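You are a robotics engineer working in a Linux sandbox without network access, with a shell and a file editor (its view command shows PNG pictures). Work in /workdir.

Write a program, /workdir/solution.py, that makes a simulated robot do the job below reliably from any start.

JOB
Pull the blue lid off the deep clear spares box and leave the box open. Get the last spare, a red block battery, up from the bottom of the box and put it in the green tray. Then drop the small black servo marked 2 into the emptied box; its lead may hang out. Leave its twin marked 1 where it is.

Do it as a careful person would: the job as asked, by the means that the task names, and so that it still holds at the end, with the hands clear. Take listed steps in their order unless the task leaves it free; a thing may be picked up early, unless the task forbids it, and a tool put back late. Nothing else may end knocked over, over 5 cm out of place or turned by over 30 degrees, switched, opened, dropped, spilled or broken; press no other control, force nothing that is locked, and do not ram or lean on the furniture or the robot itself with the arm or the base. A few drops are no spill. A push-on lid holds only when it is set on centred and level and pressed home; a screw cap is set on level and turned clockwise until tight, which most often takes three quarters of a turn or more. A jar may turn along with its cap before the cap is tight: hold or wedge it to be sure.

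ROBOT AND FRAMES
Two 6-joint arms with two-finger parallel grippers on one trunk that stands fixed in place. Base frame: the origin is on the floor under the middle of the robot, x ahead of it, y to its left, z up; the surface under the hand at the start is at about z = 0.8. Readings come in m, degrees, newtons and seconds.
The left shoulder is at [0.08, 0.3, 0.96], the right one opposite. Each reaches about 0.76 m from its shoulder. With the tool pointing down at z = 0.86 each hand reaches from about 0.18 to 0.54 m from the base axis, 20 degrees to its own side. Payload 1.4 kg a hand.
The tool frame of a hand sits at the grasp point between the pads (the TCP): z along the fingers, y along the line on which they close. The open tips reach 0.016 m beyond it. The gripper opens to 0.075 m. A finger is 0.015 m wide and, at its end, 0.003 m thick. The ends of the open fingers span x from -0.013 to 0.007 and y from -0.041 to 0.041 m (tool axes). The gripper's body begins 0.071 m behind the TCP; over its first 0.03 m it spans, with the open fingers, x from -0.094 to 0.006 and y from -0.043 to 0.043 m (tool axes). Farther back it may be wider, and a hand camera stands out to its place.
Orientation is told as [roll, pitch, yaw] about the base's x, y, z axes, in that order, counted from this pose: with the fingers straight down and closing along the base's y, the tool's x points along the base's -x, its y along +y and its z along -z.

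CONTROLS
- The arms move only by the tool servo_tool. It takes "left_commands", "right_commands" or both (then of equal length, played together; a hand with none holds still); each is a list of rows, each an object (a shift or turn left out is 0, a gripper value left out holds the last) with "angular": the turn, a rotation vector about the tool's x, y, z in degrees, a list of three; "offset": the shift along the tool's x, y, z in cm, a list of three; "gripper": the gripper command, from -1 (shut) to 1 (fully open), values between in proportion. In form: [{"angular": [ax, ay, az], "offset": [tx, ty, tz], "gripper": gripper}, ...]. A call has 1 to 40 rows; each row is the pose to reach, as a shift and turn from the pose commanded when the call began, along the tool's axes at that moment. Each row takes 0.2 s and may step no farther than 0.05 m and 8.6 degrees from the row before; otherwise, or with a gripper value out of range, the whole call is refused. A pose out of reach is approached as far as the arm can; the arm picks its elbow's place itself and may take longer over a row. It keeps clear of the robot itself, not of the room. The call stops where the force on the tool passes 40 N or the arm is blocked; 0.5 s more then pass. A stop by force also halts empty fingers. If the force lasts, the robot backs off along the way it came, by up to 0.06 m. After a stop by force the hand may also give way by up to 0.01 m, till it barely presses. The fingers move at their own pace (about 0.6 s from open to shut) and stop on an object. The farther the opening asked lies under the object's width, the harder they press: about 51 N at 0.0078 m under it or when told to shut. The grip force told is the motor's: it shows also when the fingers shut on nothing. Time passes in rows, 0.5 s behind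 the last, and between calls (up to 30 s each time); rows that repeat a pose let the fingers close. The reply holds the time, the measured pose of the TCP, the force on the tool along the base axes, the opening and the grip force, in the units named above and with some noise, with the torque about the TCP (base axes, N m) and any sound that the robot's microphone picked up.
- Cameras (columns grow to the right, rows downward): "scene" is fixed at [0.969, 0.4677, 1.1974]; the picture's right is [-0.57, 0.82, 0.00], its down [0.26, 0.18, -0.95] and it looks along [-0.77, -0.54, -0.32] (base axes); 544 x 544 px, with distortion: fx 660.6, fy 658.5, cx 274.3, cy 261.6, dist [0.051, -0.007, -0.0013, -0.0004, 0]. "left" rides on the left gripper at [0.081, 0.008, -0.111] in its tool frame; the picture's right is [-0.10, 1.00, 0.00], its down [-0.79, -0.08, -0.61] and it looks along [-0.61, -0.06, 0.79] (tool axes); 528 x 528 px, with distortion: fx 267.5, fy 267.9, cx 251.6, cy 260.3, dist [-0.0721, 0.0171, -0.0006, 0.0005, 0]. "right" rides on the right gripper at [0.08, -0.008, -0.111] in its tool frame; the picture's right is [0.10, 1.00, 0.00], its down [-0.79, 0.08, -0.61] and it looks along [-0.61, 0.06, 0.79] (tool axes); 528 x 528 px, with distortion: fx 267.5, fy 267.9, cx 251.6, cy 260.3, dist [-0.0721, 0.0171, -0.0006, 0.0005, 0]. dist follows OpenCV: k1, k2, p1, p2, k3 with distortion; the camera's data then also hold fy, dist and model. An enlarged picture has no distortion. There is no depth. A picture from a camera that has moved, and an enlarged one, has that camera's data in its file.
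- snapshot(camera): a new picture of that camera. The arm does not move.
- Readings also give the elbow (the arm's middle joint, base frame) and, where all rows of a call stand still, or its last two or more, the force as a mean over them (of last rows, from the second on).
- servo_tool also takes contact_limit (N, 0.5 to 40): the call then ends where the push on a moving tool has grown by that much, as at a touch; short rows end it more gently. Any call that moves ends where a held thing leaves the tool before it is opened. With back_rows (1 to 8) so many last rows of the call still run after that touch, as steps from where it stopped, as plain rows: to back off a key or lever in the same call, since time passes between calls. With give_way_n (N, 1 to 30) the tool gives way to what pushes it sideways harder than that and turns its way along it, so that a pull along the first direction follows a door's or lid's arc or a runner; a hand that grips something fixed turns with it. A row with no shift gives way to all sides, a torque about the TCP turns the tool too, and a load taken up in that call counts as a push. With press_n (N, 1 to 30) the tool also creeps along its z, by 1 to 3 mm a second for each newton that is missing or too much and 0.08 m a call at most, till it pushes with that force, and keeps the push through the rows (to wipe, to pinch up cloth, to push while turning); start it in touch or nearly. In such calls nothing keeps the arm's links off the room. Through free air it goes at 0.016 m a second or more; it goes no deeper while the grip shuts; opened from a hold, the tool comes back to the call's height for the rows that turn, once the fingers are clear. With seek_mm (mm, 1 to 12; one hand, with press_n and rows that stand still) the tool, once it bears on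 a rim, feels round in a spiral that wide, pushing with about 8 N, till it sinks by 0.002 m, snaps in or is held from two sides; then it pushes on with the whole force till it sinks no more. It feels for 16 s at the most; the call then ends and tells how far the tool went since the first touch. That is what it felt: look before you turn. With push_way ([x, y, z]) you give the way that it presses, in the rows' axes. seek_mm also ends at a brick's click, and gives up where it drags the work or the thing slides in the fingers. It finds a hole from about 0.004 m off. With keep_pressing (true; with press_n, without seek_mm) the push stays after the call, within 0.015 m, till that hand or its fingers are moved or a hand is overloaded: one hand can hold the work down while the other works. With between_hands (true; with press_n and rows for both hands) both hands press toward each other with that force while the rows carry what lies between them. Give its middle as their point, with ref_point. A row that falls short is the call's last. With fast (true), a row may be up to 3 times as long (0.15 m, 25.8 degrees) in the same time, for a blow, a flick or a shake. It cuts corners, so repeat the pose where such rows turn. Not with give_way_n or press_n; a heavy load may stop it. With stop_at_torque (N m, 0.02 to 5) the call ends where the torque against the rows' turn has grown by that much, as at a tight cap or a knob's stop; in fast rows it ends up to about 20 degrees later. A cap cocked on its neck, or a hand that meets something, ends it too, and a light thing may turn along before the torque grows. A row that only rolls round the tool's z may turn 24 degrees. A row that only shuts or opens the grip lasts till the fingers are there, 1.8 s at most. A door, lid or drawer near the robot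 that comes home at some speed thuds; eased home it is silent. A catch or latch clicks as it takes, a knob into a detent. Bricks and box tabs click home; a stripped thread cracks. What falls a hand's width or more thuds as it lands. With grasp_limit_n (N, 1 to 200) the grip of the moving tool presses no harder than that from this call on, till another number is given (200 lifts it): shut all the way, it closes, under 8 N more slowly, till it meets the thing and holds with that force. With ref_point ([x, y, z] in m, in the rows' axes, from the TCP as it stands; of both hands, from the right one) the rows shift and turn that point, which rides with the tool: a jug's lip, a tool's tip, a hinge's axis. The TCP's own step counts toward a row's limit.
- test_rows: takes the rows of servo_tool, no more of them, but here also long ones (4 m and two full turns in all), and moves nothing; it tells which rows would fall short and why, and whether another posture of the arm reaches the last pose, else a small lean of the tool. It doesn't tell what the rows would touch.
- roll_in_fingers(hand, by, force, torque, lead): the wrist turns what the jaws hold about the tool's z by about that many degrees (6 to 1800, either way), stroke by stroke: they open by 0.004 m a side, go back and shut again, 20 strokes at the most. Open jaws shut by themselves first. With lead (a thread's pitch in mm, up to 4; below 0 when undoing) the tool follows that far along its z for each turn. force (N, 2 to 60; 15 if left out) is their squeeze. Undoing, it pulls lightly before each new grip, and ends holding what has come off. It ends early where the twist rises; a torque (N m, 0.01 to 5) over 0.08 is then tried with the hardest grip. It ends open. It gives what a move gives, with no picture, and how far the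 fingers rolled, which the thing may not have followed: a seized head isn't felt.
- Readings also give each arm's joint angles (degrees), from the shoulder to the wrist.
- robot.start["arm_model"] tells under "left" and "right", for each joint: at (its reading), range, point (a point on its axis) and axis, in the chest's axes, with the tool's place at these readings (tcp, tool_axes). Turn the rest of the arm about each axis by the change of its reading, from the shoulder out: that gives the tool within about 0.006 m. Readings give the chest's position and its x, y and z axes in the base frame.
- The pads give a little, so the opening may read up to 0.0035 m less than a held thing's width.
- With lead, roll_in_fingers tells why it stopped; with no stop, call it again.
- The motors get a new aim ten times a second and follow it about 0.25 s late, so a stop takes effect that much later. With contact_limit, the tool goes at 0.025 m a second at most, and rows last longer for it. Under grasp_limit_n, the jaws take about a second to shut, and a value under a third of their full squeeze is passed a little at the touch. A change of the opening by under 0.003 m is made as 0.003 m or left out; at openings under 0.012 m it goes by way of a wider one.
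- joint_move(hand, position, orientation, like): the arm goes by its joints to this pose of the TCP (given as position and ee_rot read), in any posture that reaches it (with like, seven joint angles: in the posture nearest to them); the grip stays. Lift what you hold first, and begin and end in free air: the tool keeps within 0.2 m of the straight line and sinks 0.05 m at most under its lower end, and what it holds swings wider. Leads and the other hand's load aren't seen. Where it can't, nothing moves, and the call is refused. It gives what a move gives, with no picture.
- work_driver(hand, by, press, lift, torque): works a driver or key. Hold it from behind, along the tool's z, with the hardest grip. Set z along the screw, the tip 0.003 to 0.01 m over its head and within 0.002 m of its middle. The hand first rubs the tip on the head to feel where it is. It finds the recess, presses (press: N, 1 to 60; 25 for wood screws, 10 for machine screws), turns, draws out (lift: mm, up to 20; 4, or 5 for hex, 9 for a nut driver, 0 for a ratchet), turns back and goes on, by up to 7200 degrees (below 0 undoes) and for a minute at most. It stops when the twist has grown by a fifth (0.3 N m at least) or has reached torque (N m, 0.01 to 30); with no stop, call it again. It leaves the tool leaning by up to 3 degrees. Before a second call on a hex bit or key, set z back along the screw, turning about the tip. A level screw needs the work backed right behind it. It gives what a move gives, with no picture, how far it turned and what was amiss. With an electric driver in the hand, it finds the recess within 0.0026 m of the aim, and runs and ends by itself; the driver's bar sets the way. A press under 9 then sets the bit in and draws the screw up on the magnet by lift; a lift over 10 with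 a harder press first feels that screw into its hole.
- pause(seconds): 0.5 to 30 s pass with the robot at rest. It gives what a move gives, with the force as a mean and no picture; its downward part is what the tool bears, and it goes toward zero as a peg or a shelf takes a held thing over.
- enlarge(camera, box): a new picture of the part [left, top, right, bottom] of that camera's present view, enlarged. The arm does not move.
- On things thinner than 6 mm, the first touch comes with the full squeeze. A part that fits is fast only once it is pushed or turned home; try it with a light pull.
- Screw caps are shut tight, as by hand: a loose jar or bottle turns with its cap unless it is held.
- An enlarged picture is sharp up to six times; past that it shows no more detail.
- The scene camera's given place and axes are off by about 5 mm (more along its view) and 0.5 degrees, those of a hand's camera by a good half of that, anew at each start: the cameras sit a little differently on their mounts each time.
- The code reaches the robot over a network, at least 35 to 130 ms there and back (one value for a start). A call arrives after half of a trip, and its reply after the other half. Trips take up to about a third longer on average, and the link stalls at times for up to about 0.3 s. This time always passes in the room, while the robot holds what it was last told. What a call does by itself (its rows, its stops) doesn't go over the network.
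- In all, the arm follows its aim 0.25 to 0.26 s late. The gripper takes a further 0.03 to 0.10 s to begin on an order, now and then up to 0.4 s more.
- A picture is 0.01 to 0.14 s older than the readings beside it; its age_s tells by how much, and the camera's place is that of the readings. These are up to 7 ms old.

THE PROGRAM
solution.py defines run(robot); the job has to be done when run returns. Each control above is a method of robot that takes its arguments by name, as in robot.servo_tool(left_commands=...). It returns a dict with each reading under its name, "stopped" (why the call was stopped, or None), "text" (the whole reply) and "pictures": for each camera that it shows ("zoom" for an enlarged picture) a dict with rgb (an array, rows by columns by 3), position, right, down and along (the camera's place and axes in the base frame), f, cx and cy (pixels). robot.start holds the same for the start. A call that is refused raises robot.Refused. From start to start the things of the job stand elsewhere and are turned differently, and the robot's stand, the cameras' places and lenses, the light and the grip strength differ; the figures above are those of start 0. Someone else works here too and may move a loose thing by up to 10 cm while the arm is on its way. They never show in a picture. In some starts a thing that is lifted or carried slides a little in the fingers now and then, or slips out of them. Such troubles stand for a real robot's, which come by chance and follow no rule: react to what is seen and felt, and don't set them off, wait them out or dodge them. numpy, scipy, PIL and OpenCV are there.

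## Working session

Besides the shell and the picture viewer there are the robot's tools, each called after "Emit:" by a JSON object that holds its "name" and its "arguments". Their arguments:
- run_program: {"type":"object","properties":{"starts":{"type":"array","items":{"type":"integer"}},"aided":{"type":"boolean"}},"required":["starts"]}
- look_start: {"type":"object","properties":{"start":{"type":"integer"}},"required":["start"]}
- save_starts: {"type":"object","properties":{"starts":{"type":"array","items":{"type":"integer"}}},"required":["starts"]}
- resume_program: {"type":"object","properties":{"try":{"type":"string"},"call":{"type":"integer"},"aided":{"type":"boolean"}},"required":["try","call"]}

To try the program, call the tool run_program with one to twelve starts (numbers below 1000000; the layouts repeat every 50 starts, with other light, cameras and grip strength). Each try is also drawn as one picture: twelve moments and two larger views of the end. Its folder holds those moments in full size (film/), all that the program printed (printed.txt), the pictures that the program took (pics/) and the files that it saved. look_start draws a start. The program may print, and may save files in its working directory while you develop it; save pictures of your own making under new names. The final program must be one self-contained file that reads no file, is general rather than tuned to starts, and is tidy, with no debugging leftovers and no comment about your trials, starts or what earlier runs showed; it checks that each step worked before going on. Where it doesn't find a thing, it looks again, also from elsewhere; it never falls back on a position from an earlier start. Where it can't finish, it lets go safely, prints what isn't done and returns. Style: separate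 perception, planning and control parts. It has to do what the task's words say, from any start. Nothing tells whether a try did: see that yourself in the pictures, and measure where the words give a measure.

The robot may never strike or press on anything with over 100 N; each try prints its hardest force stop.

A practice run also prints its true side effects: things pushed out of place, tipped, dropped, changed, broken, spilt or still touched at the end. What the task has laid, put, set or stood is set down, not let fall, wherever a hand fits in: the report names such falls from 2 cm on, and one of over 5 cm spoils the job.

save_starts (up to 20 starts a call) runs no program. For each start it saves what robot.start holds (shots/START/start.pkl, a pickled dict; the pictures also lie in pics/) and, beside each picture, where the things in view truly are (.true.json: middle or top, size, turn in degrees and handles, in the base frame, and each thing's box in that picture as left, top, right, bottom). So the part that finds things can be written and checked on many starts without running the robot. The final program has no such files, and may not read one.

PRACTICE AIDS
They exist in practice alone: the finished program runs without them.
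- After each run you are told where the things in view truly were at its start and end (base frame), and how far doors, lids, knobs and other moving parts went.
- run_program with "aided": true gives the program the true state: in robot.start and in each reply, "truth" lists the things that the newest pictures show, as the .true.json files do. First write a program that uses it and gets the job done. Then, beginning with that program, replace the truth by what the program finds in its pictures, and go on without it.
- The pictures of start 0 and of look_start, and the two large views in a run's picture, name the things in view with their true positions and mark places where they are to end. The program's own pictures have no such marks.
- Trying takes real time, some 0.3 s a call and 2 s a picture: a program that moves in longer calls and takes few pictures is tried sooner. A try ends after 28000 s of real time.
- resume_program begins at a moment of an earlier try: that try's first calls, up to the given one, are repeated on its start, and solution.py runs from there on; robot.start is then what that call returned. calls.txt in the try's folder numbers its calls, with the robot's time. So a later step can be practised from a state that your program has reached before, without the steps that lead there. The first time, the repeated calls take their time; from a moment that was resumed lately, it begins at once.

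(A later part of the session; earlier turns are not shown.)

```bash
cd /workdir && sed -n 1,330p src/2_perception.py
```

```text
# ======================================================================================
# Perception
# ======================================================================================

WOOD = np.array([163.0, 148.0, 125.0])  # the table's colour in a balanced picture
HAND_FOCUS = 267.0  # misfits are told in pixels of a hand camera
JOINT_SLACK = np.full(6, 0.25)  # what a joint's reading error changes from posture to posture
STEADY, MOVED, MISSED = "steady", "moved", "missed"


class Belief:
    """A joint Gaussian estimate of named groups of unknowns."""

    def __init__(self):
        self.mean, self.covariance, self.index = np.zeros(0), np.zeros((0, 0)), {}

    def __getitem__(self, name):
        return self.mean[self.index[name]]

    def spread(self, name):
        return np.sqrt(np.diag(self.covariance)[self.index[name]])

    def reset(self, name, mean, covariance):
        if name not in self.index:
            self.index[name] = len(self.mean) + np.arange(len(mean))
            self.mean = np.pad(self.mean, (0, len(mean)))
            self.covariance = np.pad(self.covariance, (0, len(mean)))
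        i = self.index[name]
        self.mean[i] = mean
        self.covariance[i, :] = self.covariance[:, i] = 0
        self.covariance[np.ix_(i, i)] = covariance

    def loosen(self, name, spread, keep=1.0):
        i = self.index[name]
        self.mean[i] *= keep
        self.covariance[i, :] *= keep
        self.covariance[:, i] *= keep
        self.covariance[i, i] += np.square(spread)

    def update(self, names, residuals):
        """Takes in residuals in pixels, a function of the named groups; outliers weigh little.

        Returns the residuals that remain and how many variances the estimate had to move.
        """
        i = np.concatenate([self.index[name] for name in names])
        cuts = np.cumsum([len(self.index[name]) for name in names])[:-1]
        prior = self.covariance[np.ix_(i, i)] + 1e-14 * np.eye(len(i))
        root, unit, shift = np.linalg.cholesky(prior), np.eye(len(i)), np.zeros(len(i))

        def misses(at):
            return residuals(*np.split(self.mean[i] + root @ at, cuts))

        for scale in (30, 8, 3, 1.2, 0.8, 0.8, 0.8):
            miss = misses(shift)
            slopes = np.array([misses(shift + 1e-3 * step) - miss for step in unit]).T / 1e-3
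            weight = min(1, 14 / len(miss)) * 5 / scale / (1 + (miss / scale) ** 2)
            information = slopes.T @ (slopes * weight[:, None]) + unit
            shift = shift - np.linalg.solve(information, slopes.T @ (weight * miss) + shift)
        miss, gain = misses(shift), self.covariance[:, i] @ np.linalg.inv(prior)
        self.mean = self.mean + gain @ root @ shift
        self.covariance += gain @ (root @ np.linalg.inv(information) @ root.T - prior) @ gain.T
        return miss, float(shift @ shift)


def sample(image, pixels):
    return ndimage.map_coordinates(image, [pixels[..., 1], pixels[..., 0]], order=1, mode="nearest")


def pinhole(pose, points):
    """Where points lie on the unit image plane of a camera."""
    seen = (np.asarray(points, float) - pose[0]) @ pose[1]
    return seen[..., :2] / np.maximum(seen[..., 2:], 0.005)


def outside_hull(corners, points):
    """Signed distance of flat points from the convex hull of some corners."""
    hull = corners[cv2.convexHull(corners.astype(np.float32), returnPoints=False).ravel()]
    sides = np.roll(hull, -1, axis=0) - hull
    normals = sides[:, ::-1] * [1, -1] / np.maximum(norm(sides), 1e-12)[:, None]
    return (points @ normals.T - np.sum(hull * normals, axis=1)).max(axis=1)


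class View:
    """A picture, its lens, and its camera's pose as a function of some unknowns."""

    def __init__(self, picture, gains, unknowns, place_camera):
        self.rgb = np.clip(picture["rgb"] * gains, 0, 255).astype(np.float32)
        self.size = np.array(self.rgb.shape[1::-1])
        self.focus = np.array([picture["f"], picture.get("fy", picture["f"])])
        self.centre = np.array([picture["cx"], picture["cy"]])
        self.bend = np.zeros(5) if picture.get("dist") is None else np.array(picture["dist"], float)
        self.unknowns, self.place_camera = unknowns, place_camera
        self.pose = None

    def aim(self, belief):
        self.pose = self.place_camera(*[belief[name] for name in self.unknowns])
        return self

    def project(self, points, pose=None):
        x, y = np.moveaxis(np.clip(pinhole(pose or self.pose, points), -2, 2), -1, 0)
        k1, k2, p1, p2, _ = self.bend
        r2 = x * x + y * y
        radial = 1 + k1 * r2 + k2 * r2 * r2
        bent = np.stack([x * radial + 2 * p1 * x * y + p2 * (r2 + 2 * x * x),
                         y * radial + p1 * (r2 + 2 * y * y) + 2 * p2 * x * y], axis=-1)
        return bent * self.focus + self.centre

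    def unbend(self, pixels):
        flat = ((np.asarray(pixels, float) - self.centre) / self.focus).reshape(-1, 1, 2)
        return cv2.undistortPointsIter(flat, np.eye(3), self.bend, None, None, (3, 20, 1e-9))[:, 0]

    def on_level(self, pixels, z):
        """Where the rays through some pixels meet a level plane."""
        rays = np.insert(self.unbend(pixels), 2, 1, axis=1) @ self.pose[1].T
        return self.pose[0] + rays * (z - self.pose[0][2]) / np.minimum(rays[:, 2:], -0.02)

    def holds(self, pixels, border=1):
        return np.all((pixels >= border) & (pixels <= self.size - 1 - border), axis=-1)

    def smooth(self, sigma=0.8):
        return cv2.GaussianBlur(self.rgb, (0, 0), sigma)

    def colours(self):
        """Hue in degrees, saturation from 0 to 1 and value from 0 to 255."""
        return np.moveaxis(cv2.cvtColor(self.smooth(), cv2.COLOR_RGB2HSV), -1, 0)


def told_pose(picture):
    axes = np.array([picture["right"], picture["down"], picture["along"]], float).T
    return np.array(picture["position"], float), Rotation.from_matrix(axes).as_matrix()


def white_balance(picture):
    """Gains that give the table its usual colour in this camera."""
    view = View(picture, 1.0, [], None)
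    table = np.array(combinations(np.arange(0.33, 0.62, 0.01), np.arange(-0.5, 0.5, 0.01), [TABLE])).T
    pixels = view.project(table, told_pose(picture))
    column, row = pixels[view.holds(pixels)].round().astype(int).T
    red, green, blue = colours = view.smooth(1.5)[row, column].T
    brown = (red > 1.08 * blue) & (red < 2.2 * blue) & (red > 0.95 * green) & (green > 50)
    return WOOD / np.median(colours[:, brown], axis=1) if brown.sum() > 100 else np.ones(3)


def camera_seat(picture, hand):
    """A hand camera's pose in tool axes, corrected by where it sees the open fingertips."""
    side = 1 if hand == "left" else -1
    along, right = np.array([-0.6091, -0.0596 * side, 0.7908]), np.array([-0.0975 * side, 0.9952, 0])
    axes = Rotation.from_matrix(np.c_[right, np.cross(along, right), along]).as_matrix()
    position = np.array([0.080, 0.0077 * side, -0.1118])
    view = View(picture, 1.0, [], None)
    brightness = cv2.GaussianBlur(np.log(view.rgb.max(axis=2) + 15), (0, 0), 0.7)
    slope = [cv2.Sobel(brightness, cv2.CV_32F, *order) / 8 for order in ((1, 0), (0, 1))]
    profile = np.array([[0.007, 0.0075, -0.014], [0.007, 0.0028, 0.013], [0.007, 0, 0.013],
                        [-0.0035, 0, 0.013], [-0.0345, 0, -0.014]]) + [0, FULL_OPENING / 2, 0]
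    fingers = {sign: profile * [1, sign, 1] for sign in (-1, 1)}
    tips = np.array([finger[2] for finger in fingers.values()])
    for span, step in ((20, 1.0), (2, 0.2), (0.6, 0.1)):
        shifts = np.array(combinations(*[np.arange(-span, span + step / 2, step)] * 2)).T
        seen = []
        for sign, finger in fingers.items():
            corners, score = view.project(finger, (position, axes)), 0
            for a, b in zip(corners[:-1], corners[1:]):
                count = int(np.ceil(norm(b - a)))
                pixels = a + (b - a) * (np.arange(count)[:, None] + 0.5) / count + shifts[:, None]
                outward = sign * (b - a)[::-1] * [-1, 1] / count
                rise = sum(sample(part, pixels) * share for part, share in zip(slope, outward))
                score = score + np.tanh(rise / 0.3).sum(axis=1)
            seen.append(corners[2] + shifts[np.argmax(score)])
        position = least_squares(lambda at: (view.project(tips, (at, axes)) - seen).ravel(),
                                 position, x_scale=0.001).x
    return position, axes


def patches(mask, least):
    """The connected parts of a mask with at least so many pixels, the largest first."""
    _, labels, stats, _ = cv2.connectedComponentsWithStats(mask.astype(np.uint8))
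    order = 1 + np.argsort(-stats[1:, cv2.CC_STAT_AREA])
    return [labels == i for i in order if stats[i, cv2.CC_STAT_AREA] >= least]


def steepest_fall(strength, pixels, outward):
    """Where an image falls off within one outward step either way of each pixel, and by how much."""
    steps = np.linspace(-1, 1, 17)
    profile = sample(strength, pixels[:, None] + steps[:, None] * outward[:, None])
    fall = np.maximum(-np.diff(profile), 0) ** 3
    shift = fall @ (steps[1:] + steps[:-1]) / 2 / np.maximum(fall.sum(axis=1), 1e-12)
    return pixels + shift[:, None] * outward, profile[:, :8].max(axis=1) - profile[:, -1]


def outward_normals(line):
    """Unit normals of a closed flat line, away from its inside."""
    along = np.roll(line, -1, axis=0) - np.roll(line, 1, axis=0)
    normals = along[:, ::-1] * [1, -1] / np.maximum(norm(along), 1e-12)[:, None]
    return normals * np.sign(np.sum(normals * (line - line.mean(axis=0))))


def edge_near(view, body, line, reach, strength):
    """Like steepest_fall, for a level line in a body's frame and a reach in metres."""
    pixels = view.project(body.to_base(line))
    outside = line + reach * np.insert(outward_normals(line[:, :2]), 2, 0, axis=1)
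    return steepest_fall(strength, pixels, view.project(body.to_base(outside)) - pixels)


@dataclass
class Outline:
    pixels: np.ndarray
    yaw: float = None  # which way the thing points, where its looks tell that


def wooden(hue, sat, value):
    return (hue > 24) & (hue < 52) & (sat > 0.11) & (sat < 0.45) & (value > 55)


def teal(hue, sat, value):
    return (hue > 160) & (hue < 204) & (sat > 0.17) & (value > 35)


def despeckled(mask):
    return cv2.morphologyEx(np.uint8(mask), cv2.MORPH_OPEN, np.ones((3, 3))) > 0


def filled(patch):
    """The convex hull of a patch."""
    patch = np.uint8(patch)
    return cv2.fillConvexPoly(patch, cv2.convexHull(cv2.findNonZero(patch)), 1) > 0


def hue_patches(view, low, high):
    hue, sat, value = view.colours()
    return patches(despeckled((hue > low) & (hue < high) & (sat > 0.28) & (value > 18)), 1500)[:3]


def patch_outlines(view, found, channels):
    """Outlines of patches that stand out in a mix of channels, but for where something black may hide them."""
    _, sat, value = view.colours()
    strength, hidden = view.rgb @ np.float32(channels), np.float32((value < 80) & (sat < 0.24))
    outlines = []
    for patch in found:
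        line = max(cv2.findContours(np.uint8(patch), cv2.RETR_EXTERNAL, cv2.CHAIN_APPROX_NONE)[0], key=len)[:, 0]
        line = ndimage.gaussian_filter1d(line.astype(float), 2.0, axis=0, mode="wrap")
        line, outward = line[::3], 4 * outward_normals(line)[::3]
        free = view.holds(line + outward) & (sample(hidden, line + outward) < 0.5)
        if free.sum() >= 15:
            outlines.append(Outline(steepest_fall(strength, line, outward)[0][free]))
    return outlines


def lid_outlines(view):
    return patch_outlines(view, hue_patches(view, 200, 240), (-1, 0, 1))


def tray_outlines(view):
    return patch_outlines(view, hue_patches(view, 100, 176), (-1, 1, 0))


def battery_outlines(view):
    """Convex outlines round red patches and the paler red beside them, as seen through the box."""
    red, green, blue = np.moveaxis(np.log(view.smooth(1.2) + 8), -1, 0)
    redness = red - green - 0.45 * (green - blue)
    reddish, hulls = despeckled(redness > 0.11), []
    for patch in patches(despeckled(redness > 0.3), 120)[:4]:
        if not any(hull[patch].any() for hull in hulls):
            patch = ndimage.binary_propagation(patch, mask=reddish)
            near = ndimage.distance_transform_edt(~patch) < 0.3 * np.sqrt(patch.sum())
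            hulls.append(filled(ndimage.binary_propagation(near & reddish, mask=reddish)))
    return patch_outlines(view, hulls, (1, -1, 0))


def red_spots(view):
    return [view.on_level(outline.pixels, TABLE + 0.02).mean(axis=0) for outline in battery_outlines(view)]


BOX_RIM = ring(BOX.half, BOX.radius, BOX.height - 0.002)


def box_outlines(view):
    """The rim of the clear box, inside which the table looks paler than around it."""
    red, green, blue = np.moveaxis(view.smooth(0.7) + 8, -1, 0)
    paleness = np.log(blue / red)
    plain = np.float32((paleness < 0.15) & (paleness > -0.7) & (green < 1.15 * red) & (green > 55))
    corner, cell = np.array([0.15, -0.55]), 0.002
    spots = np.insert(np.moveaxis(np.indices((300, 550)), 0, -1) * cell + corner, 2, TABLE + BOX_RIM[0, 2], axis=-1)
    pixels = view.project(spots)
    usable = ndimage.binary_erosion(view.holds(pixels) & (sample(plain, pixels) > 0.99), iterations=2)
    slope = np.stack(np.gradient(cv2.GaussianBlur(sample(paleness, pixels), (0, 0), 1.0)), axis=-1)
    slope = np.float32(slope / np.hypot(norm(slope), 0.012)[..., None] * usable[..., None])
    rim, reach, best = subdivided(ring(BOX.half, BOX.radius, BOX_RIM[0, 2], 2), 12), 48, (0.0, None)
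    rim -= np.insert(outward_normals(rim[:, :2]), 2, 0, axis=1) * BOX.beside(rim)[:, None]
    for yaw in range(0, 180, 4):
        line = (rim @ turn("z", yaw).T)[:, :2]
        template = np.zeros((2 * reach + 1, 2 * reach + 1, 2), np.float32)
        np.add.at(template, tuple(np.round(line / cell + reach).astype(int).T), -outward_normals(line) / len(line))
        scores = cv2.matchTemplate(slope, template, cv2.TM_CCORR)
        middle = (np.array(np.unravel_index(np.argmax(scores), scores.shape)) + reach) * cell + corner
        best = max(best, (scores.max(), [*middle, TABLE, yaw, 0, 0]), key=lambda entry: entry[0])
    note(f"box score {best[0]:.2f}")  # DEV
    if best[0] < 0.33:
        return []
    edge, fall = edge_near(view, Body(BOX, best[1]), rim, 0.005, paleness)
    sure = view.holds(edge, 4) & (fall > 0.04) & (sample(cv2.erode(plain, np.ones((7, 7))), edge) > 0.99)
    return [Outline(edge[sure], best[1][3])] if sure.sum() >= 15 else []


# A servo's label in the servo's frame; its first part is a white field with the number.
LABEL_HALF, LABEL_MIDDLE, NUMBER_FIELD = (0.0109, 0.0049), np.array([0.0003, 0.0015, SERVO.height]), 0.008
LABEL = ring(LABEL_HALF, 0.0, 0.0, 1) + LABEL_MIDDLE
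NUMBER_STROKES = {  # in millimetres from the middle of the field
    1: [[(-2.0, 2.1), (0.25, 3.1), (0.25, -3.0)], [(-2.0, -3.1), (2.1, -3.1)]],
    2: [[(-1.9, 1.6), (-1.5, 2.6), (-0.1, 3.05), (1.3, 2.6), (1.7, 1.45), (1.2, 0.3), (-0.7, -1.3),
         (-2.0, -3.0), (2.2, -3.0)]],
}


def teal_patches(view):
    """The pixels of each patch that may be the teal part of a label."""
    mask = cv2.morphologyEx(np.uint8(teal(*view.colours())), cv2.MORPH_CLOSE, np.ones((3, 3)))
    found = []
    for patch in patches(mask, 8)[:20]:
        pixels = np.argwhere(patch)[:, ::-1]
        middle, sides, _ = cv2.minAreaRect(np.float32(view.on_level(pixels, TABLE + SERVO.height)[:, :2]))
        if 0.003 < min(sides) and 0.007 < max(sides) < 0.03 and middle[0] < 0.9:
            found.append(pixels)
    return found


def parallelogram(pixels):
    """The middle and the two half sides of the smallest parallelogram round some pixels."""
    corners = cv2.convexHull(np.float32(pixels))[:, 0]
```

```bash
cd /workdir && sed -n 331,620p src/2_perception.py
```

```text
    normals = turn("z", np.arange(0, 180, 1.0))[:, :2, 0]
    low, high = (normals @ corners.T).min(axis=1) - 0.3, (normals @ corners.T).max(axis=1) + 0.3
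    sine = np.abs(normals @ (normals[:, ::-1] * [1, -1]).T)
    pair = list(np.unravel_index(np.argmin(np.outer(high - low, high - low) / (sine + 1e-9)), sine.shape))
    frame = np.linalg.inv(normals[pair])
    return frame @ (high + low)[pair] / 2, (frame * (high - low)[pair] / 2).T


def read_number(image, to_pixels):
    """How well the white field of a label matches each number."""
    down, right = np.indices((57, 47)) - np.array([28, 23])[:, None, None]
    field = np.stack([right, -down], axis=-1) * 0.0002 + [NUMBER_FIELD / 2 - LABEL_HALF[0], 0]
    field, scores = sample(image, to_pixels(field)), {}
    for number, strokes in NUMBER_STROKES.items():
        drawing = np.full((43, 33), 255, np.uint8)
        lines = [np.int32(np.round(np.array(stroke) * [5, -5] + [16, 21])) for stroke in strokes]
        cv2.polylines(drawing, lines, False, 0, 6)
        template = cv2.GaussianBlur(np.float32(drawing), (0, 0), 1.5)
        scores[number] = float(cv2.matchTemplate(field, template, cv2.TM_CCOEFF_NORMED).max())
    return scores


def label_maps(pixels):
    """The four ways in which a label can lie on a teal patch, as maps from label to picture."""
    middle, (first, second) = parallelogram(pixels)
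    second = second * -np.sign(np.linalg.det([first, second]))
    teal_middle, teal_half = np.array([NUMBER_FIELD / 2, 0]), np.array(LABEL_HALF) - [NUMBER_FIELD / 2, 0]
    for sides in ([first, second], [second, -first], [-first, -second], [-second, first]):
        yield partial(lambda frame, points: middle + (points - teal_middle) / teal_half @ frame, np.array(sides))


def label_outlines(view, number):
    """The outline of the servo label that bears a number."""
    red, green, blue = np.moveaxis(view.smooth(1.0), -1, 0)
    line, outlines = subdivided(LABEL - LABEL_MIDDLE, 14)[:, :2], []
    for pixels in teal_patches(view):
        scores, to_pixels = max([(read_number(green, to_pixels), to_pixels) for to_pixels in label_maps(pixels)],
                                key=lambda reading: max(reading[0].values()))
        note(f"label {pixels.mean(0).round()} {scores[1]:.2f} {scores[2]:.2f}")  # DEV
        if scores[number] < max(0.65, scores[3 - number] + 0.15):
            continue
        guess = to_pixels(line), to_pixels(line + 0.0012 * outward_normals(line)) - to_pixels(line)
        edge = np.where(line[:, :1] < NUMBER_FIELD - LABEL_HALF[0],
                        steepest_fall(blue, *guess)[0], steepest_fall(green + blue - 2 * red, *guess)[0])
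        start, end = view.on_level(to_pixels(np.array([[0, 0], [0.01, 0]])), TABLE + SERVO.height)
        if view.holds(edge, 4).all():
            outlines.append(Outline(edge, bearing(end - start)))
    return outlines


def case_patches(view):
    """Black patches about as big as a servo's case, each with its spot on the table."""
    hue, sat, value = view.colours()
    dark = 0.55 * np.median(np.r_[value[wooden(hue, sat, value)], WOOD[0]])
    case = ((value < dark) & (sat < 0.4)) | teal(hue, sat, value)
    metre = view.focus[0] / (1.15 * (view.pose[0][2] - TABLE))
    for operation, radius in ((cv2.MORPH_CLOSE, 0.0018), (cv2.MORPH_OPEN, 0.0035)):
        disc = cv2.getStructuringElement(cv2.MORPH_ELLIPSE, (2 * int(radius * metre) + 1,) * 2)
        case = cv2.morphologyEx(np.uint8(case), operation, disc)
    found = []
    for patch in patches(case, 40):
        pixels = np.argwhere(patch)[:, ::-1]
        spots = view.on_level(pixels, TABLE + 0.01)
        sides = cv2.minAreaRect(np.float32(spots[:, :2]))[1]
        if 0.01 < min(sides) and 0.017 < max(sides) < 0.055 and view.holds(pixels).all():
            found.append((filled(patch), spots.mean(axis=0)))
    return found


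def servo_spots(view):
    labels = [view.on_level(pixels, TABLE + SERVO.height).mean(axis=0) for pixels in teal_patches(view)]
    return labels + [spot for _, spot in case_patches(view)]


class Posture:
    """A way in which a thing may rest, with the points whose outline shows in pictures."""

    def __init__(self, shape, rise=0.0, rise_spread=0.0003, lean_spread=0.1, marks=None, roughness=1.0):
        self.shape, self.base, self.roughness = shape, TABLE + rise, roughness
        self.marks = shape.hull() if marks is None else marks
        self.spread = np.array([0.05, 0.05, rise_spread, 40, lean_spread, lean_spread])


LID_SHUT = Posture(LID, LID_SEAT)
LID_LYING = Posture(LID)
LID_ASKEW = Posture(LID, 0.035, 0.025, 20.0)
BOX_STANDING = Posture(BOX, marks=BOX_RIM, roughness=1.5)
SERVO_LYING = Posture(SERVO, marks=LABEL)
SERVO_ASKEW = Posture(SERVO, 0.004, 0.008, 20.0, LABEL)
SERVO_TUMBLED = [Posture(shape, 0.001, 0.002, roughness=3.0) for shape in SERVO_CASES]


class World:
    """What is known of the things on the table and of the errors in the robot's readings."""

    OUTLINES = {"lid": lid_outlines, "tray": tray_outlines, "box": box_outlines, "battery": battery_outlines,
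                "servo": partial(label_outlines, number=2), "twin": partial(label_outlines, number=1)}
    CLUES = {"battery": red_spots, "servo": servo_spots}

    def __init__(self, start, kinematics):
        pictures = start["pictures"]
        self.kinematics = kinematics
        self.gains = {camera: white_balance(picture) for camera, picture in pictures.items()}
        self.seats = {hand: camera_seat(pictures[hand], hand) for hand in kinematics}
        self.postures = {"lid": [LID_SHUT], "tray": [Posture(TRAY)], "box": [BOX_STANDING],
                         "battery": [Posture(shape, 0.003, 0.0015) for shape in BATTERY_SHAPES],
                         "servo": [SERVO_LYING, SERVO_ASKEW], "twin": [SERVO_LYING]}
        self.known, self.hints, self.looked_from, self.wide_views = {}, {}, {}, []
        self.lid_is_loose = False
        self.belief = Belief()
        self.belief.reset("scene", np.zeros(6), np.diag(np.square([0.005] * 3 + [0.5] * 3)))
        sag = np.array([0, 3, -4, 4, 0, 0])
        for hand in kinematics:
            errors = np.diag(np.square([1, 1, 1.2, 1.2, 2, 4])) + np.outer(sag, sag)
            self.belief.reset(hand, np.zeros(6), errors)
            self.belief.reset(hand + " slack", np.zeros(6), np.diag(JOINT_SLACK ** 2))

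    def offsets(self, hand):
        """What has to be added to an arm's joint readings."""
        return self.belief[hand] + self.belief[hand + " slack"]

    def body(self, name):
        body = Body(self.known[name].shape, self.belief[name])
        return body.upright() if self.known[name] is SERVO_ASKEW else body

    def bodies(self, *left_out):
        return [self.body(name) for name in self.known if name not in left_out]

    def whereabouts(self, name):
        """Where a thing is believed to be or was last let go of, if anywhere."""
        return self.body(name).middle if name in self.known else self.hints.get(name)

    def lose(self, name, spot):
        """Gives up a thing's place; it is to be looked for below a spot."""
        self.known.pop(name, None)
        self.hints[name] = np.array([*spot[:2], TABLE + 0.02])

    def expect(self, name, posture, place):
        """Believes a thing to be about where it has been left."""
        self.known[name] = posture
        spread = np.minimum(posture.spread, [0.008, 0.008, 1, 5, 90, 90])
        self.belief.reset(name, [*place[:2], posture.base, place[3], 0, 0], np.diag(spread ** 2))

    def loosen_lid(self):
        self.lid_is_loose, self.postures["lid"] = True, [LID_SHUT, LID_LYING, LID_ASKEW]

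    def touched(self, name):
        """Allows for a thing having been pushed; the servo may even have rolled over."""
        self.belief.loosen(name, [0.006, 0.006, 0, 4, 0, 0])
        if name == "servo":
            self.lose(name, self.body(name).middle)

    def scene_view(self, picture):
        position, axes = told_pose(picture)

        def place_camera(error):
            return position + error[:3], from_rotation_vector(error[3:]) @ axes

        return View(picture, self.gains["scene"], ["scene"], place_camera).aim(self.belief)

    def hand_view(self, picture, hand, joints):
        """The view of a picture taken at these joint readings."""
        way = norm(joints - self.looked_from.get(hand, joints))
        keep = np.exp(-way / 60) * (0.9 if way > 0.1 else 1)
        self.belief.loosen(hand + " slack", JOINT_SLACK * np.sqrt(1 - keep ** 2), keep)
        self.looked_from[hand] = joints

        def place_camera(offsets, slack):
            position, axes = self.kinematics[hand].forward(joints + offsets + slack)
            return position + axes @ self.seats[hand][0], axes @ self.seats[hand][1]

        return View(picture, self.gains[hand], [hand, hand + " slack"], place_camera).aim(self.belief)

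    def close_ups(self, view, name):
        """The parts of a picture worth enlarging for a small thing, the likeliest first."""
        spots = self.CLUES[name](view.aim(self.belief))
        hint = self.whereabouts(name)
        if hint is not None:
            spots = [hint] + sorted(spots, key=lambda spot: norm(spot - hint))
        taken = []
        for spot in spots:
            pixel = view.project(spot)
            if view.holds(pixel) and all(norm(spot - other) > 0.015 for other in taken) and len(taken) < 5:
                taken.append(spot)
                half = np.clip(0.05 * HAND_FOCUS / norm(spot - view.pose[0]), 44, 130)
                middle = np.clip(pixel, half, view.size - half)
                yield [*middle - half, *middle + half]

    def sight(self, view, name):
        """Looks for a thing in a view, and tells whether it is where it was believed to be."""
        outcome = self._match(view, name, self.OUTLINES[name](view.aim(self.belief)), self.postures[name])
        if outcome == MISSED and name == "servo" and self._servo_may_hide_its_label():
            outcome = self._match(view, name, self._stray_cases(view), SERVO_TUMBLED)
        return outcome

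    def _servo_may_hide_its_label(self):
        return "servo" in self.hints and self.known.get("servo") in [None, *SERVO_TUMBLED]

    def _stray_cases(self, view):
        """Outlines of black cases near the spot where the servo was lost, where there was none before."""
        clutter, vessels, strays = Clutter(self), [self.body("tray"), self.body("box")], []
        for patch, spot in case_patches(view):
            away = norm(spot - self.hints["servo"])
            free = clutter.beside(spot[None]) > 0.008 or any(vessel.beside(spot) < 0 for vessel in vessels)
            if away < (0.12 if free else 0.025):
                strays.append(patch)
        return patch_outlines(view, strays, (0, -1, 0))

    def _match(self, view, name, outlines, postures):
        if self.known.get(name) in postures:
            fits = [self._fit(view, name, self.known[name], copy.deepcopy(self.belief), outline, 0.2)
                    for outline in outlines]
            if self._adopt(name, fits):
                return STEADY
        fits = [self._fit(view, name, posture, belief, outline, 0.55)
                for outline in outlines for posture in postures
                for belief in self._guesses(view, name, posture, outline)]
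        return MOVED if self._adopt(name, fits) else MISSED

    def _guesses(self, view, name, posture, outline):
        """Beliefs that put a thing roughly where an outline is."""
        spots = view.on_level(outline.pixels, posture.base + posture.marks[:, 2].mean())
        middle, sides, yaw = cv2.minAreaRect(np.float32(spots[:, :2]))
        length, _, height = np.ptp(posture.marks, axis=0)
        if 0.5 * length < max(sides) < 1.5 * length + 2.5 * height:
            ways = yaw + np.arange(0, 180, 45) if outline.yaw is None else np.array([outline.yaw])
            if name in self.known and posture.marks is not LABEL:
                ways = self.body(name).yaw + wrap(ways - self.body(name).yaw, 180)
            for way in ways:
                belief = copy.deepcopy(self.belief)
                belief.reset(name, [*middle, posture.base, way, 0, 0], np.diag(posture.spread ** 2))
                yield belief

    @staticmethod
    def _fit(view, name, posture, belief, outline, least_share):
        """Fits a thing to an outline; gives a cost, which is infinite for a bad fit."""
        points, names = view.unbend(outline.pixels), view.unknowns + [name]
        scale = HAND_FOCUS / posture.roughness

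        def silhouette(*values):
            return pinhole(view.place_camera(*values[:-1]), Body(posture.shape, values[-1]).to_base(posture.marks))

        misses, surprise = belief.update(names, lambda *at: outside_hull(silhouette(*at), points) * scale)
        misfit = np.percentile(np.abs(misses), 60)
        middle = silhouette(*[belief[group] for group in names]).mean(axis=0)
        share = len(np.unique(bearing(points[np.abs(misses) < 1] - middle) // 22.5)) / 16
        good = misfit < 0.75 and surprise < 45 and share > least_share
        if good or least_share < 0.5: note(f"fit {name} {view.unknowns[0]} n={len(points)} misfit={misfit:.2f} surprise={surprise:.1f} share={share:.2f} h={posture.shape.height} {belief[name].round(4)}")  # DEV
        doubt = 5 * (posture.spread[4] > 1)
        return (30 * misfit + surprise + doubt - 20 * share if good else np.inf), posture, belief

    def _adopt(self, name, fits):
        cost, posture, belief = min(fits, key=lambda fit: fit[0], default=(np.inf, None, None))
        if np.isfinite(cost):
            if name in self.known and norm(belief[name][:3] - self.belief[name][:3]) > 0.012: note(f"SHIFT {name} {self.belief[name].round(3)} -> {belief[name].round(3)}")  # DEV
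            self.known[name], self.belief = posture, belief
        return np.isfinite(cost)


class Clutter:
    """A map of where the table has not been seen bare; low things may lie there."""

    CORNER, CELL, CELLS, HEIGHT = np.array([0.1, -0.65]), 0.004, (190, 325), 0.016

    def __init__(self, world):
        cells = np.moveaxis(np.indices(self.CELLS), 0, -1) * self.CELL + self.CORNER
        spots = np.insert(cells, 2, TABLE, axis=-1)
        self.bare = np.zeros(self.CELLS, bool)
        for view in world.wide_views:
            wood = np.float32(wooden(*view.aim(world.belief).colours()))
            pixels, rays = view.project(spots), spots - view.pose[0]
            steep = -rays[..., 2] > 0.35 * norm(rays)
            self.bare |= steep & view.holds(pixels) & (sample(wood, pixels) > 0.9)
        specks = ~self.bare & ~ndimage.binary_opening(~self.bare, np.ones((1, 2))) \
            & ~ndimage.binary_opening(~self.bare, np.ones((2, 1)))
        self.bare |= specks
        self.room = (ndimage.distance_transform_edt(np.pad(self.bare, 1))[1:-1, 1:-1]
                     - ndimage.distance_transform_edt(~self.bare)) * self.CELL

    def beside(self, points):
        return sample(self.room.T, (points[..., :2] - self.CORNER) / self.CELL)

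    def distance(self, points):
        return np.maximum(self.beside(points), points[..., 2] - TABLE - self.HEIGHT)
```

```bash
cd /workdir && cat src/3_planning.py; cat dev/j4.py dev/j5.py dev/devtools.py dev/edit.py
```

```text
# ======================================================================================
# Planning
# ======================================================================================

PINCH_OPENING = 0.03
HOLD_TILT, HOLD_HEIGHT = -36, 0.0185  # the holding hand leans in under the end of the lid
HOLD_READY, HOLD_HOME = 0.1, 0.061  # its distance from the box's middle, before and in the hold


class Setback(Exception):
    """A step has not gone as planned; it may be tried again after a new look."""


@dataclass
class Grasp:
    """How a hand takes a thing."""

    hand: str
    pose: tuple  # in the thing's own frame
    opening: float  # on the way in and out
    widths: tuple  # the least and the most that the shut fingers should read


@dataclass
class Load:
    """A thing in a hand."""

    name: str
    body: Body  # as it was before it was taken
    grasp: Grasp

    def skin(self):
        """Its edges in tool axes."""
        return (self.body.shape.skin() - self.grasp.pose[0]) @ self.grasp.pose[1]

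    def held_at(self, pose):
        axes = pose[1] @ self.grasp.pose[1].T
        return Body(self.body.shape, [*pose[0] - axes @ self.grasp.pose[0],
                                      *Rotation.from_matrix(axes).as_euler("ZYX", degrees=True)])


def pick(poses, index):
    return poses[0][index], poses[1][index]


def cheapest(costs, what):
    if not np.isfinite(costs).any():
        raise Setback(f"found no way to {what}")
    return int(np.argmin(costs))


def shortfall(room, least, ample):
    """A cost that rises from 0 at ample room to 1 at the least, and is infinite below that."""
    return np.where(room < least, np.inf, np.clip((ample - room) / (ample - least), 0, None) ** 2)


def clearance(points, obstacles):
    """The least distance of each set of points from any of the obstacles."""
    return np.min([obstacle.distance(points).min(axis=-1) for obstacle in obstacles + [ROBOT_BAR]], axis=0)


def room_within(vessel, points):
    """How far each set of points keeps inside the walls of a vessel or above its rim."""
    own = vessel.to_own(points)
    return np.maximum(-vessel.shape.beside(own) - vessel.shape.wall, own[..., 2] - vessel.shape.height).min(axis=-1)


def headroom(points):
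    return points[..., 2].min(axis=-1) - TABLE


def lifted_over(poses, points, level):
    """The poses, each raised as far as it takes to keep some tool points above a level."""
    sunk = np.maximum(level - carried(poses, points)[..., 2].min(axis=-1), 0)
    return shifted(poses, sunk[..., None] * UP)


def descent(poses, points):
    """What some tool points pass through on their way straight down to the poses."""
    return np.concatenate([carried(poses, points) + z * UP for z in (0, 0.012, 0.025, 0.04)], axis=-2)


class Planner:
    """Chooses poses and ways from what the world holds."""

    def __init__(self, world):
        self.world, self.kinematics = world, world.kinematics

    def strain(self, hand, poses):
        """The cost of coming near the joint limits, in truth or by the readings."""
        arm, belief = self.kinematics[hand], self.world.belief
        joints, (low, high) = arm.solve(poses), arm.limits.T.copy()
        low[2] = arm.straight_elbow + 6
        room = np.min([np.minimum(at - low, high - at) for at in (joints, joints - belief[hand])], axis=0)
        return shortfall(room - np.minimum(1.5 * belief.spread(hand), 8) * [1, 1, 0, 1, 1, 1], 3, 30).sum(axis=-1)

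    def parking(self, hand):
        side = self.kinematics[hand].side
        return np.array([0.33, 0.42 * side, TABLE + 0.17]), attitude(20 * side, 10)

    def route(self, hand, start, goal, shell):
        """Joint angles from one posture to another, raised at the shoulder to clear everything."""
        arm, obstacles = self.kinematics[hand], self.world.bodies()
        steps = int(np.ceil(max(np.abs(goal - start).max() / 3, 8)))
        share = np.linspace(0, 1, steps + 1)
        direct = start + share[:, None] * (goal - start)
        arch = np.sin(np.pi * share)[:, None] ** 0.5 * [0, 1, 0, 0, 0, 0]
        for lift in range(0, 42, 2):
            points = carried(arm.forward(direct - lift * arch), shell)
            room = np.minimum(clearance(points, obstacles), headroom(points) - Clutter.HEIGHT)
            wanted = np.minimum(room[0] + 0.1 * share, room[-1] + 0.1 * (1 - share)) - 0.002
            if np.all(room >= np.minimum(wanted, 0.025)):
                return (direct - lift * arch)[1:]
        raise Setback(f"found no free way for the {hand} arm")

    def viewpoint(self, hand, target, distance, swing=0, slant=25):
        """A pose that shows a target clear of the fingers.

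        If it can, the camera looks at that slant from straight down, and swung by so much
        from the arm's own direction.
        """
        toward = bearing(target - self.kinematics[hand].base)
        turned, tilt, reach = combinations(np.arange(-60, 61, 10), np.arange(-15, 51, 5), (1, 1.2, 1.5, 1.9))
        axes = attitude(toward + turned, tilt)
        sight = turn("y", -13) @ UP * (distance * reach)[:, None]
        poses = target - rotate(axes, sight + self.world.seats[hand][0]), axes
        points = carried(poses, hand_points(hand, FULL_OPENING))
        room = np.minimum(clearance(points, self.world.bodies()), headroom(points) - 0.02)
        costs = (self.strain(hand, poses) + shortfall(room, 0.03, 0.05) + 3 * (reach - 1)
                 + ((turned - swing) / 40) ** 2 + ((tilt + 13 - slant) / 25) ** 2)
        return pick(poses, cheapest(costs, f"look with the {hand} hand"))

    @staticmethod
    def hold(lid, end, distance, height=HOLD_HEIGHT):
        """The pose of the hand that takes the box by one end, low down where it is narrow."""
        position = lid.to_base([end * distance, 0, 0]) * [1, 1, 0] + (TABLE + height) * UP
        return position, attitude(bearing(end * lid.axes[:, 0]), HOLD_TILT)

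    @staticmethod
    def release(hold):
        """The way out of the hold: swinging upright about their tips, the fingers ease the box out."""
        outward = -hold[1][:, 2] * [1, 1, 0]
        swing, back, up = [np.interp(np.arange(1, 23), (0, 12, 22), values)
                           for values in ((0, 24, 24), (0, 0.008, 0.05), (0, 0, 0.004))]
        tips = carried(hold, FINGERTIP[None]) + back[:, None] * outward / norm(outward) + up[:, None] * UP
        axes = hold[1] @ turn("y", -swing)
        return tips - axes @ FINGERTIP, axes

    @staticmethod
    def pinch(hand, spot, heading, tilt):
        """The grasp whose fingers stand on the lid, astride its rim at a spot."""
        axes = attitude(heading, tilt)
        depth = -(finger_points(0) @ axes.T)[:, 2].min()
        return Grasp(hand, (np.array([*spot, LID_RECESS + depth]), axes), PINCH_OPENING, (0.007, 0.016))

    def pinch_cost(self, grasp, obstacles):
        pose = self.world.body("lid").pose_to_base(grasp.pose)
        points = carried(pose, hand_points(grasp.hand, grasp.opening))
        room = min(clearance(points, obstacles), headroom(points))
        return self.strain(grasp.hand, pose) + self.strain(grasp.hand, shifted(pose, 0.03 * UP)) + shortfall(room, 0.002, 0.02)

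    def lid_pull(self):
        """Which hand holds which end of the shut box, and how the other one pinches the lid."""
        lid, others = self.world.body("lid"), self.world.bodies("lid", "box", "battery")
        options, costs = [], []
        for (holder, puller), end, side, tilt in product((HANDS, HANDS[::-1]), (-1, 1), (-1, 1), (44, 48, 52, 56)):
            hold, ready = self.hold(lid, end, HOLD_HOME), self.hold(lid, end, HOLD_READY)
            room = clearance(carried(ready, hand_points(holder, FULL_OPENING)), others)
            crossed = end * lid.axes[1, 0] * self.kinematics[holder].side < -0.3
            pinch = self.pinch(puller, (end * 0.005, side * LID_RIM[1]), 90 - 90 * end, tilt)
            options.append((holder, end, pinch))
            costs.append(self.strain(holder, hold) + self.strain(holder, ready) + self.pinch_cost(pinch, others)
                         + shortfall(room, 0.003, 0.02) + ((tilt - 48) / 12) ** 2 + (np.inf if crossed else 0))
        return options[cheapest(costs, "hold the box and pinch its lid")]

    def loose_lid_pinch(self):
        """The pinch, anywhere round the rim, that lifts a lid which rests loose."""
        obstacles, grasps, costs = self.world.bodies("lid"), [], []
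        sides = [((x, y), 0) for x in (-0.035, 0, 0.035) for y in (-LID_RIM[1], LID_RIM[1])]
        ends = [((x, 0), 90) for x in (-LID_RIM[0], LID_RIM[0])]
        for hand, (spot, along), way, tilt in product(HANDS, sides + ends, (0, 180), range(-12, 61, 12)):
            grasps.append(self.pinch(hand, spot, along + way, tilt))
            costs.append(self.pinch_cost(grasps[-1], obstacles) + ((tilt - 40) / 40) ** 2 + 8 * abs(spot[0]))
        note(f"loose pinch costs {np.sort(costs)[:4]} {grasps[np.argmin(costs)]}")  # DEV
        return grasps[cheapest(costs, "pinch the loose lid")]

    def lid_rest(self, load, other_hand, avoid):
        """The pose that lays the lid on bare table, on this side of the other hand and away from some spots."""
        lid, hand, pose = load.body, load.grasp.hand, load.grasp.pose
        clutter, obstacles = Clutter(self.world), self.world.bodies("lid")
        x, y, swing = combinations(np.arange(0.25, 0.62, 0.02), np.arange(-0.54, 0.55, 0.02), np.arange(-180, 180, 30))
        keep = (clutter.beside(np.c_[x, y]) > LID.half[1]) & (self.kinematics[hand].side * (y - other_hand[1]) > 0.25)
        if not keep.any():
            raise Setback("found no bare table for the lid")
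        spots, axes = np.c_[x, y, 0 * x + TABLE][keep], turn("z", lid.yaw + swing[keep])
        poses = spots + axes @ pose[0], axes @ pose[1]
        edge = carried((spots, axes), LID.skin())
        hand_room = clearance(carried(poses, hand_points(hand, PINCH_OPENING)), obstacles + [clutter])
        costs = (self.strain(hand, poses) + shortfall(clutter.beside(edge).min(axis=1), 0.004, 0.03)
                 + 2 * shortfall(clearance(edge, obstacles), 0.015, 0.07) + shortfall(hand_room, 0.005, 0.03)
                 + sum(3 * shortfall(norm(spots - spot), 0.1, 0.25) for spot in avoid)
                 + 1.5 * norm(spots - lid.position) + (swing[keep] / 120) ** 2)
        return pick(poses, cheapest(costs, "lay the lid down"))

    def tray_rests(self, grasp):
        """Poses that stand a grasped thing in the middle of the tray, and their costs."""
        hand, pose, axes = grasp.hand, grasp.pose, turn("z", np.arange(0, 360, 10))
        poses = self.world.body("tray").to_base([0, 0, TRAY.floor]) + axes @ pose[0], axes @ pose[1]
        points = carried(poses, hand_points(hand, grasp.opening))
        room = np.minimum(clearance(points, self.world.bodies("battery")) + 0.002,
                          headroom(carried(poses, camera_points(hand))) - Clutter.HEIGHT)
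        return poses, self.strain(hand, poses) + self.strain(hand, shifted(poses, 0.04 * UP)) + shortfall(room, 0, 0.012)

    def tray_rest(self, load):
        poses, costs = self.tray_rests(load.grasp)
        return pick(poses, cheapest(costs, "reach into the tray"))

    def battery_grasp(self):
        """The grasp that gets the battery from where it is and also suits the tray.

        Close to a wall, the fingers may stand off centre and lean away from it.
        """
        battery, box, obstacles = self.world.body("battery"), self.world.body("box"), self.world.bodies("battery")
        half, height = battery.shape.half, battery.shape.height
        along, aside, depth, tilt, lean = combinations((-0.4, 0, 0.4), (-1, 0, 1), (0.012, 0.018),
                                                       np.arange(0, 56, 5), (-14, 0, 14))
        grasps, costs = [], []
        for hand, quarter, margin in product(HANDS, range(4), (0.02, 0.01)):
            width, heading = 2 * half[1 - quarter % 2], turn("z", battery.yaw + 90 * quarter)
            axes = heading @ turn("x", lean) @ attitude(0, tilt)
            pads = battery.to_base(np.c_[along * half[0], 0 * along, height - depth]) \
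                + np.outer(aside * (margin / 2 - 0.003), heading[:, 1])
            poses = lifted_over((pads - axes @ PAD, axes), finger_points(width + margin), battery.position[2] + 0.003)
            cost = (self.strain(hand, poses) + self.strain(hand, shifted(poses, 0.07 * UP)) + 4 * along ** 2
                    + 0.8 * aside ** 2 + (lean / 12) ** 2 + (tilt / 70) ** 2 + (width / 0.04) ** 4
                    + 100 * (0.02 - margin) + 40 * (0.018 - depth))
            poses, cost = pick(poses, np.isfinite(cost)), cost[np.isfinite(cost)]
            room = clearance(descent(poses, hand_points(hand, width + margin)), obstacles)
            if box.beside(battery.middle) < 0:
                room = np.minimum(room, room_within(box, descent(poses, finger_points(width + margin))))
            cost += 4 * shortfall(room, -0.007, 0.008)
            for best in np.argsort(cost)[:6]:
                grasps.append(Grasp(hand, battery.pose_to_own(pick(poses, best)), width + margin,
                                    (width - 0.007, width + 0.005)))
                costs.append(cost[best] + self.tray_rests(grasps[-1])[1].min())
        note(f"battery costs {np.sort(costs)[:3]} {grasps[np.argmin(costs)].pose[0]} z {grasps[np.argmin(costs)].pose[1][:, 2]}")  # DEV
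        return grasps[cheapest(costs, "take the battery")]

    def servo_grasp(self):
        """The grasp across the servo's case; it is narrow where the fingers can keep beside the shaft."""
        servo, obstacles, clutter = self.world.body("servo"), self.world.bodies("servo"), Clutter(self.world)
        labelled, level = servo.shape is SERVO, servo.position[2] + max(0.001, servo.shape.height - 0.014)
        grasps, costs = [], []
        for hand, narrow in product(HANDS, (True, False) if labelled else (False,)):
            opening, spot = (0.038, servo.to_base([-0.004, 0, 0])) if narrow else (0.048, servo.position)
            swing, tilt, roll = combinations(np.arange(-40, 41, 4), np.arange(0, 63, 2), np.arange(-90, 91, 4))
            axes = attitude(bearing(servo.position - self.kinematics[hand].base) + swing, tilt, roll)
            skew = wrap(bearing(axes[:, :, 1]) - servo.yaw - 90, 180 if labelled else 90)
            slope = np.degrees(np.arcsin(axes[:, 2, 1]))
            keep = (np.abs(skew) < 20) & (np.abs(slope) < 20)
            if narrow:
                keep &= axes[:, :, 1] @ servo.axes[:, 1] > 0
            if not keep.any():
                continue
            axes, skew, slope, tilt, tips = axes[keep], skew[keep], slope[keep], tilt[keep], finger_points(opening)
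            poses = lifted_over((spot - axes @ FINGERTIP, axes), tips, level)
            rest = carried(poses, hand_points(hand, opening)[len(tips):])
            cost = (self.strain(hand, poses) + 0.5 * self.strain(hand, shifted(poses, 0.03 * UP))
                    + shortfall(clearance(carried(poses, tips), obstacles), -0.004, 0.008)
                    + shortfall(np.minimum(clearance(rest, obstacles + [clutter]), headroom(rest)), -0.003, 0.015)
                    + (skew / 15) ** 2 + (slope / 15) ** 2 + (tilt / 60) ** 2 + 100 * opening)
            best = np.argmin(cost)
            grasps.append(Grasp(hand, servo.pose_to_own(pick(poses, best)), opening, (0.008, 0.035)))
            costs.append(cost[best])
            note(f"servo grasp {hand} {opening} cost {cost[best]:.2f} tilt {tilt[best]} skew {skew[best]:.0f} slope {slope[best]:.0f} q {self.kinematics[hand].solve(pick(poses, best)).round(0)}")  # DEV
        return grasps[cheapest(costs, "take the servo")]

    def box_drop(self, load):
        """The pose that holds a load just over the floor of the box."""
        box, hand, skin = self.world.body("box"), load.grasp.hand, load.skin()
        along, across, fall, heading, tilt = combinations(
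            np.arange(-0.03, 0.031, 0.015), (-0.008, 0, 0.008), (0.006, 0.016), np.arange(-90, 91, 15), np.arange(0, 56, 5))
        axes, shell = attitude(heading, tilt), np.vstack([hand_points(hand, load.grasp.opening), skin])
        spots = box.to_base(np.c_[along, across, 0 * along])
        poses = lifted_over((spots - axes @ skin.mean(axis=0), axes), shell, TABLE + BOX.floor + fall)
        walls = Body(replace(BOX, floor=-1.0), box.place)
        room = np.minimum(clearance(descent(poses, shell), self.world.bodies("box") + [walls]),
                          room_within(box, descent(poses, np.vstack([finger_points(load.grasp.opening), skin]))))
        costs = (self.strain(hand, poses) + self.strain(hand, shifted(poses, 0.05 * UP))
                 + 3 * shortfall(room, -0.002, 0.012) + (along / 0.05) ** 2 + 30 * fall)
        best = cheapest(costs, "reach into the box")
        note(f"box drop cost {costs[best]:.2f} along {along[best]:.3f} {across[best]:.3f} fall {fall[best]} heading {heading[best]} tilt {tilt[best]} room {room[best]:.4f}")  # DEV
        return pick(poses, best)


# fault injection: each load is let slip once, some rows after it was taken up
_init = Job.__init__
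def _new_init(self, robot):
    _init(self, robot)
    rng = np.random.default_rng(int(robot.start["pictures"]["scene"]["rgb"].astype(int).sum()))
    left = {name: int(rng.integers(*span)) for name, span in SPANS.items()}
    note(f"SABOTAGE {left}"); print(left)
    move = self.link.robot.servo_tool
    def sabotaged(**args):
        (key, rows), = args.items(); hand = key.split("_")[0]; load = self.hands.loads.get(hand)
        if load is None or load.name not in left: return move(**args)
        n = left[load.name]
        if n >= len(rows):
            left[load.name] -= len(rows); return move(**args)
        del left[load.name]
        wide = 2 * (self.hands[hand].read("opening") + 0.012) / FULL_OPENING - 1
        rows = [dict(r) for r in rows[:n + 1]][:30]
        rows += [dict(rows[-1]) for _ in range(7)]
        for r in rows[-8:-4]: r["gripper"] = wide
        for r in rows[-4:]: r["gripper"] = -1
        reply = move(**{key: rows}); reply["stopped"] = "stopped by sabotage"
        return reply
    self.link.robot.servo_tool = sabotaged
Job.__init__ = _new_init
SPANS = {"lid": (2, 22), "battery": (3, 26), "servo": (5, 30)}


# fault injection: the holder loses the box once during the pull
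_tug = Job.tug
def _bad_tug(self, puller, holder):
    Job.tug = _tug
    for _ in range(9): puller.nudge(0.004 * UP)
    holder.grip(FULL_OPENING); holder.nudge(-0.012 * holder.aim[1][:, 2] * [1, 1, 0]); holder.grip(0)
    self.link.anchor()
    raise Setback("sabotage: box lost")
Job.tug = _bad_tug


# DEV TOOLS
import pickle
np.set_printoptions(precision=4, suppress=True, linewidth=200)
LOG = []
def note(text, level=1):
    LOG.append(text)
    with open("log.txt", "a") as f: f.write(text + "\n")
class Recorder:
    def __init__(self, robot):
        self.robot, self.start, self.Refused, self.count = robot, robot.start, robot.Refused, 0
        self.pictures = 0; self.save("start", {}, robot.start)
    def save(self, name, args, reply):
        r = dict(reply); r["pictures"] = {c: {k: v for k, v in p.items() if k != "rgb"} for c, p in (reply.get("pictures") or {}).items()}
        with open("replies.pkl", "ab") as f: pickle.dump((name, args if name != "servo_tool" else None, r), f)
        if reply.get("pictures") and name != "start": self.pictures += 1; note(f"picture #{self.pictures} {list(reply['pictures'])}")
    def __getattr__(self, name):
        def call(**args):
            reply = getattr(self.robot, name)(**args); self.count += 1; self.save(name, args, reply); return reply
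        return call
G,P,L,C,J=['/workdir/src/'+f for f in ('1_geometry.py','2_perception.py','3_planning.py','4_control.py','5_job.py')]
def sub(path, old, new, count=1):
    s=open(path).read(); assert s.count(old)>=1, (path, old)
    assert count!=1 or s.count(old)==1, ('many', old)
    open(path,'w').write(s.replace(old,new))
def between(path, first, last, new):
    s=open(path).read(); a=s.index(first); b=s.index(last,a) if last else len(s)
    open(path,'w').write(s[:a]+new+s[b:])
```

```bash
cd /workdir && ls runs/034 runs/034/* | head -60; grep -h "TROUBLE" runs/034/*/log.txt | sort | uniq -c | head -20; grep -l SHIFT runs/0[2-3]*/*/log.txt | head -30; cat dev/pull.py | head -30
```

```text
import pickle, sys
def replies(p):
    f=open(p+'/replies.pkl','rb')
    while True:
        try: yield pickle.load(f)
        except EOFError: return
def thing(r,name):
    return next((t for t in r.get('truth',[]) if t['name']==name),None)
if __name__=='__main__':
  for p in sys.argv[1:]:
    print(p); on=False
    for n,a,r in replies(p):
        if n!='servo_tool': continue
        if r['right_gripper_force']>30 and r['right_opening']>0.06 and r['left_gripper_force']>30 or on:
            b,l=thing(r,'spares box'),thing(r,'lid')
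            print('  ',r['time'], 'L',r['left_position'],r['left_force'],'R',r['right_position'],r['right_force'],r['right_opening'], 'box',b and (b['centre'],b['yaw'],b['tilt'],b['foot_top_z']),'lid',l and (l['centre'],l['tilt']), 'POP' if 'pop' in r['text'] else '', r['stopped'] or '')
            if 'pop' in r['text']: breakls: cannot access 'runs/034': No such file or directory
ls: cannot access 'runs/034/*': No such file or directory
grep: runs/034/*/log.txt: No such file or directory
grep: runs/0[2-3]*/*/log.txt: No such file or directory
```

```bash
cd /workdir && ls; ls runs | tail -30
```

```text
__pycache__
build.sh
dev
pics
runs
shots
solution.py
src
start0
tmp
027_start19
027_start20
027_start22
028_start12
028_start14
028_start16
028_start5
028_start7
028_start9
029_start16
030_start16
031_start16
031_start17
031_start18
031_start21
031_start23
031_start24
032_start0
033_start17
033_start25
033_start26
033_start27
033_start28
033_start29
034_start14
034_start16
034_start30
034_start31
034_start32
034_start5
```

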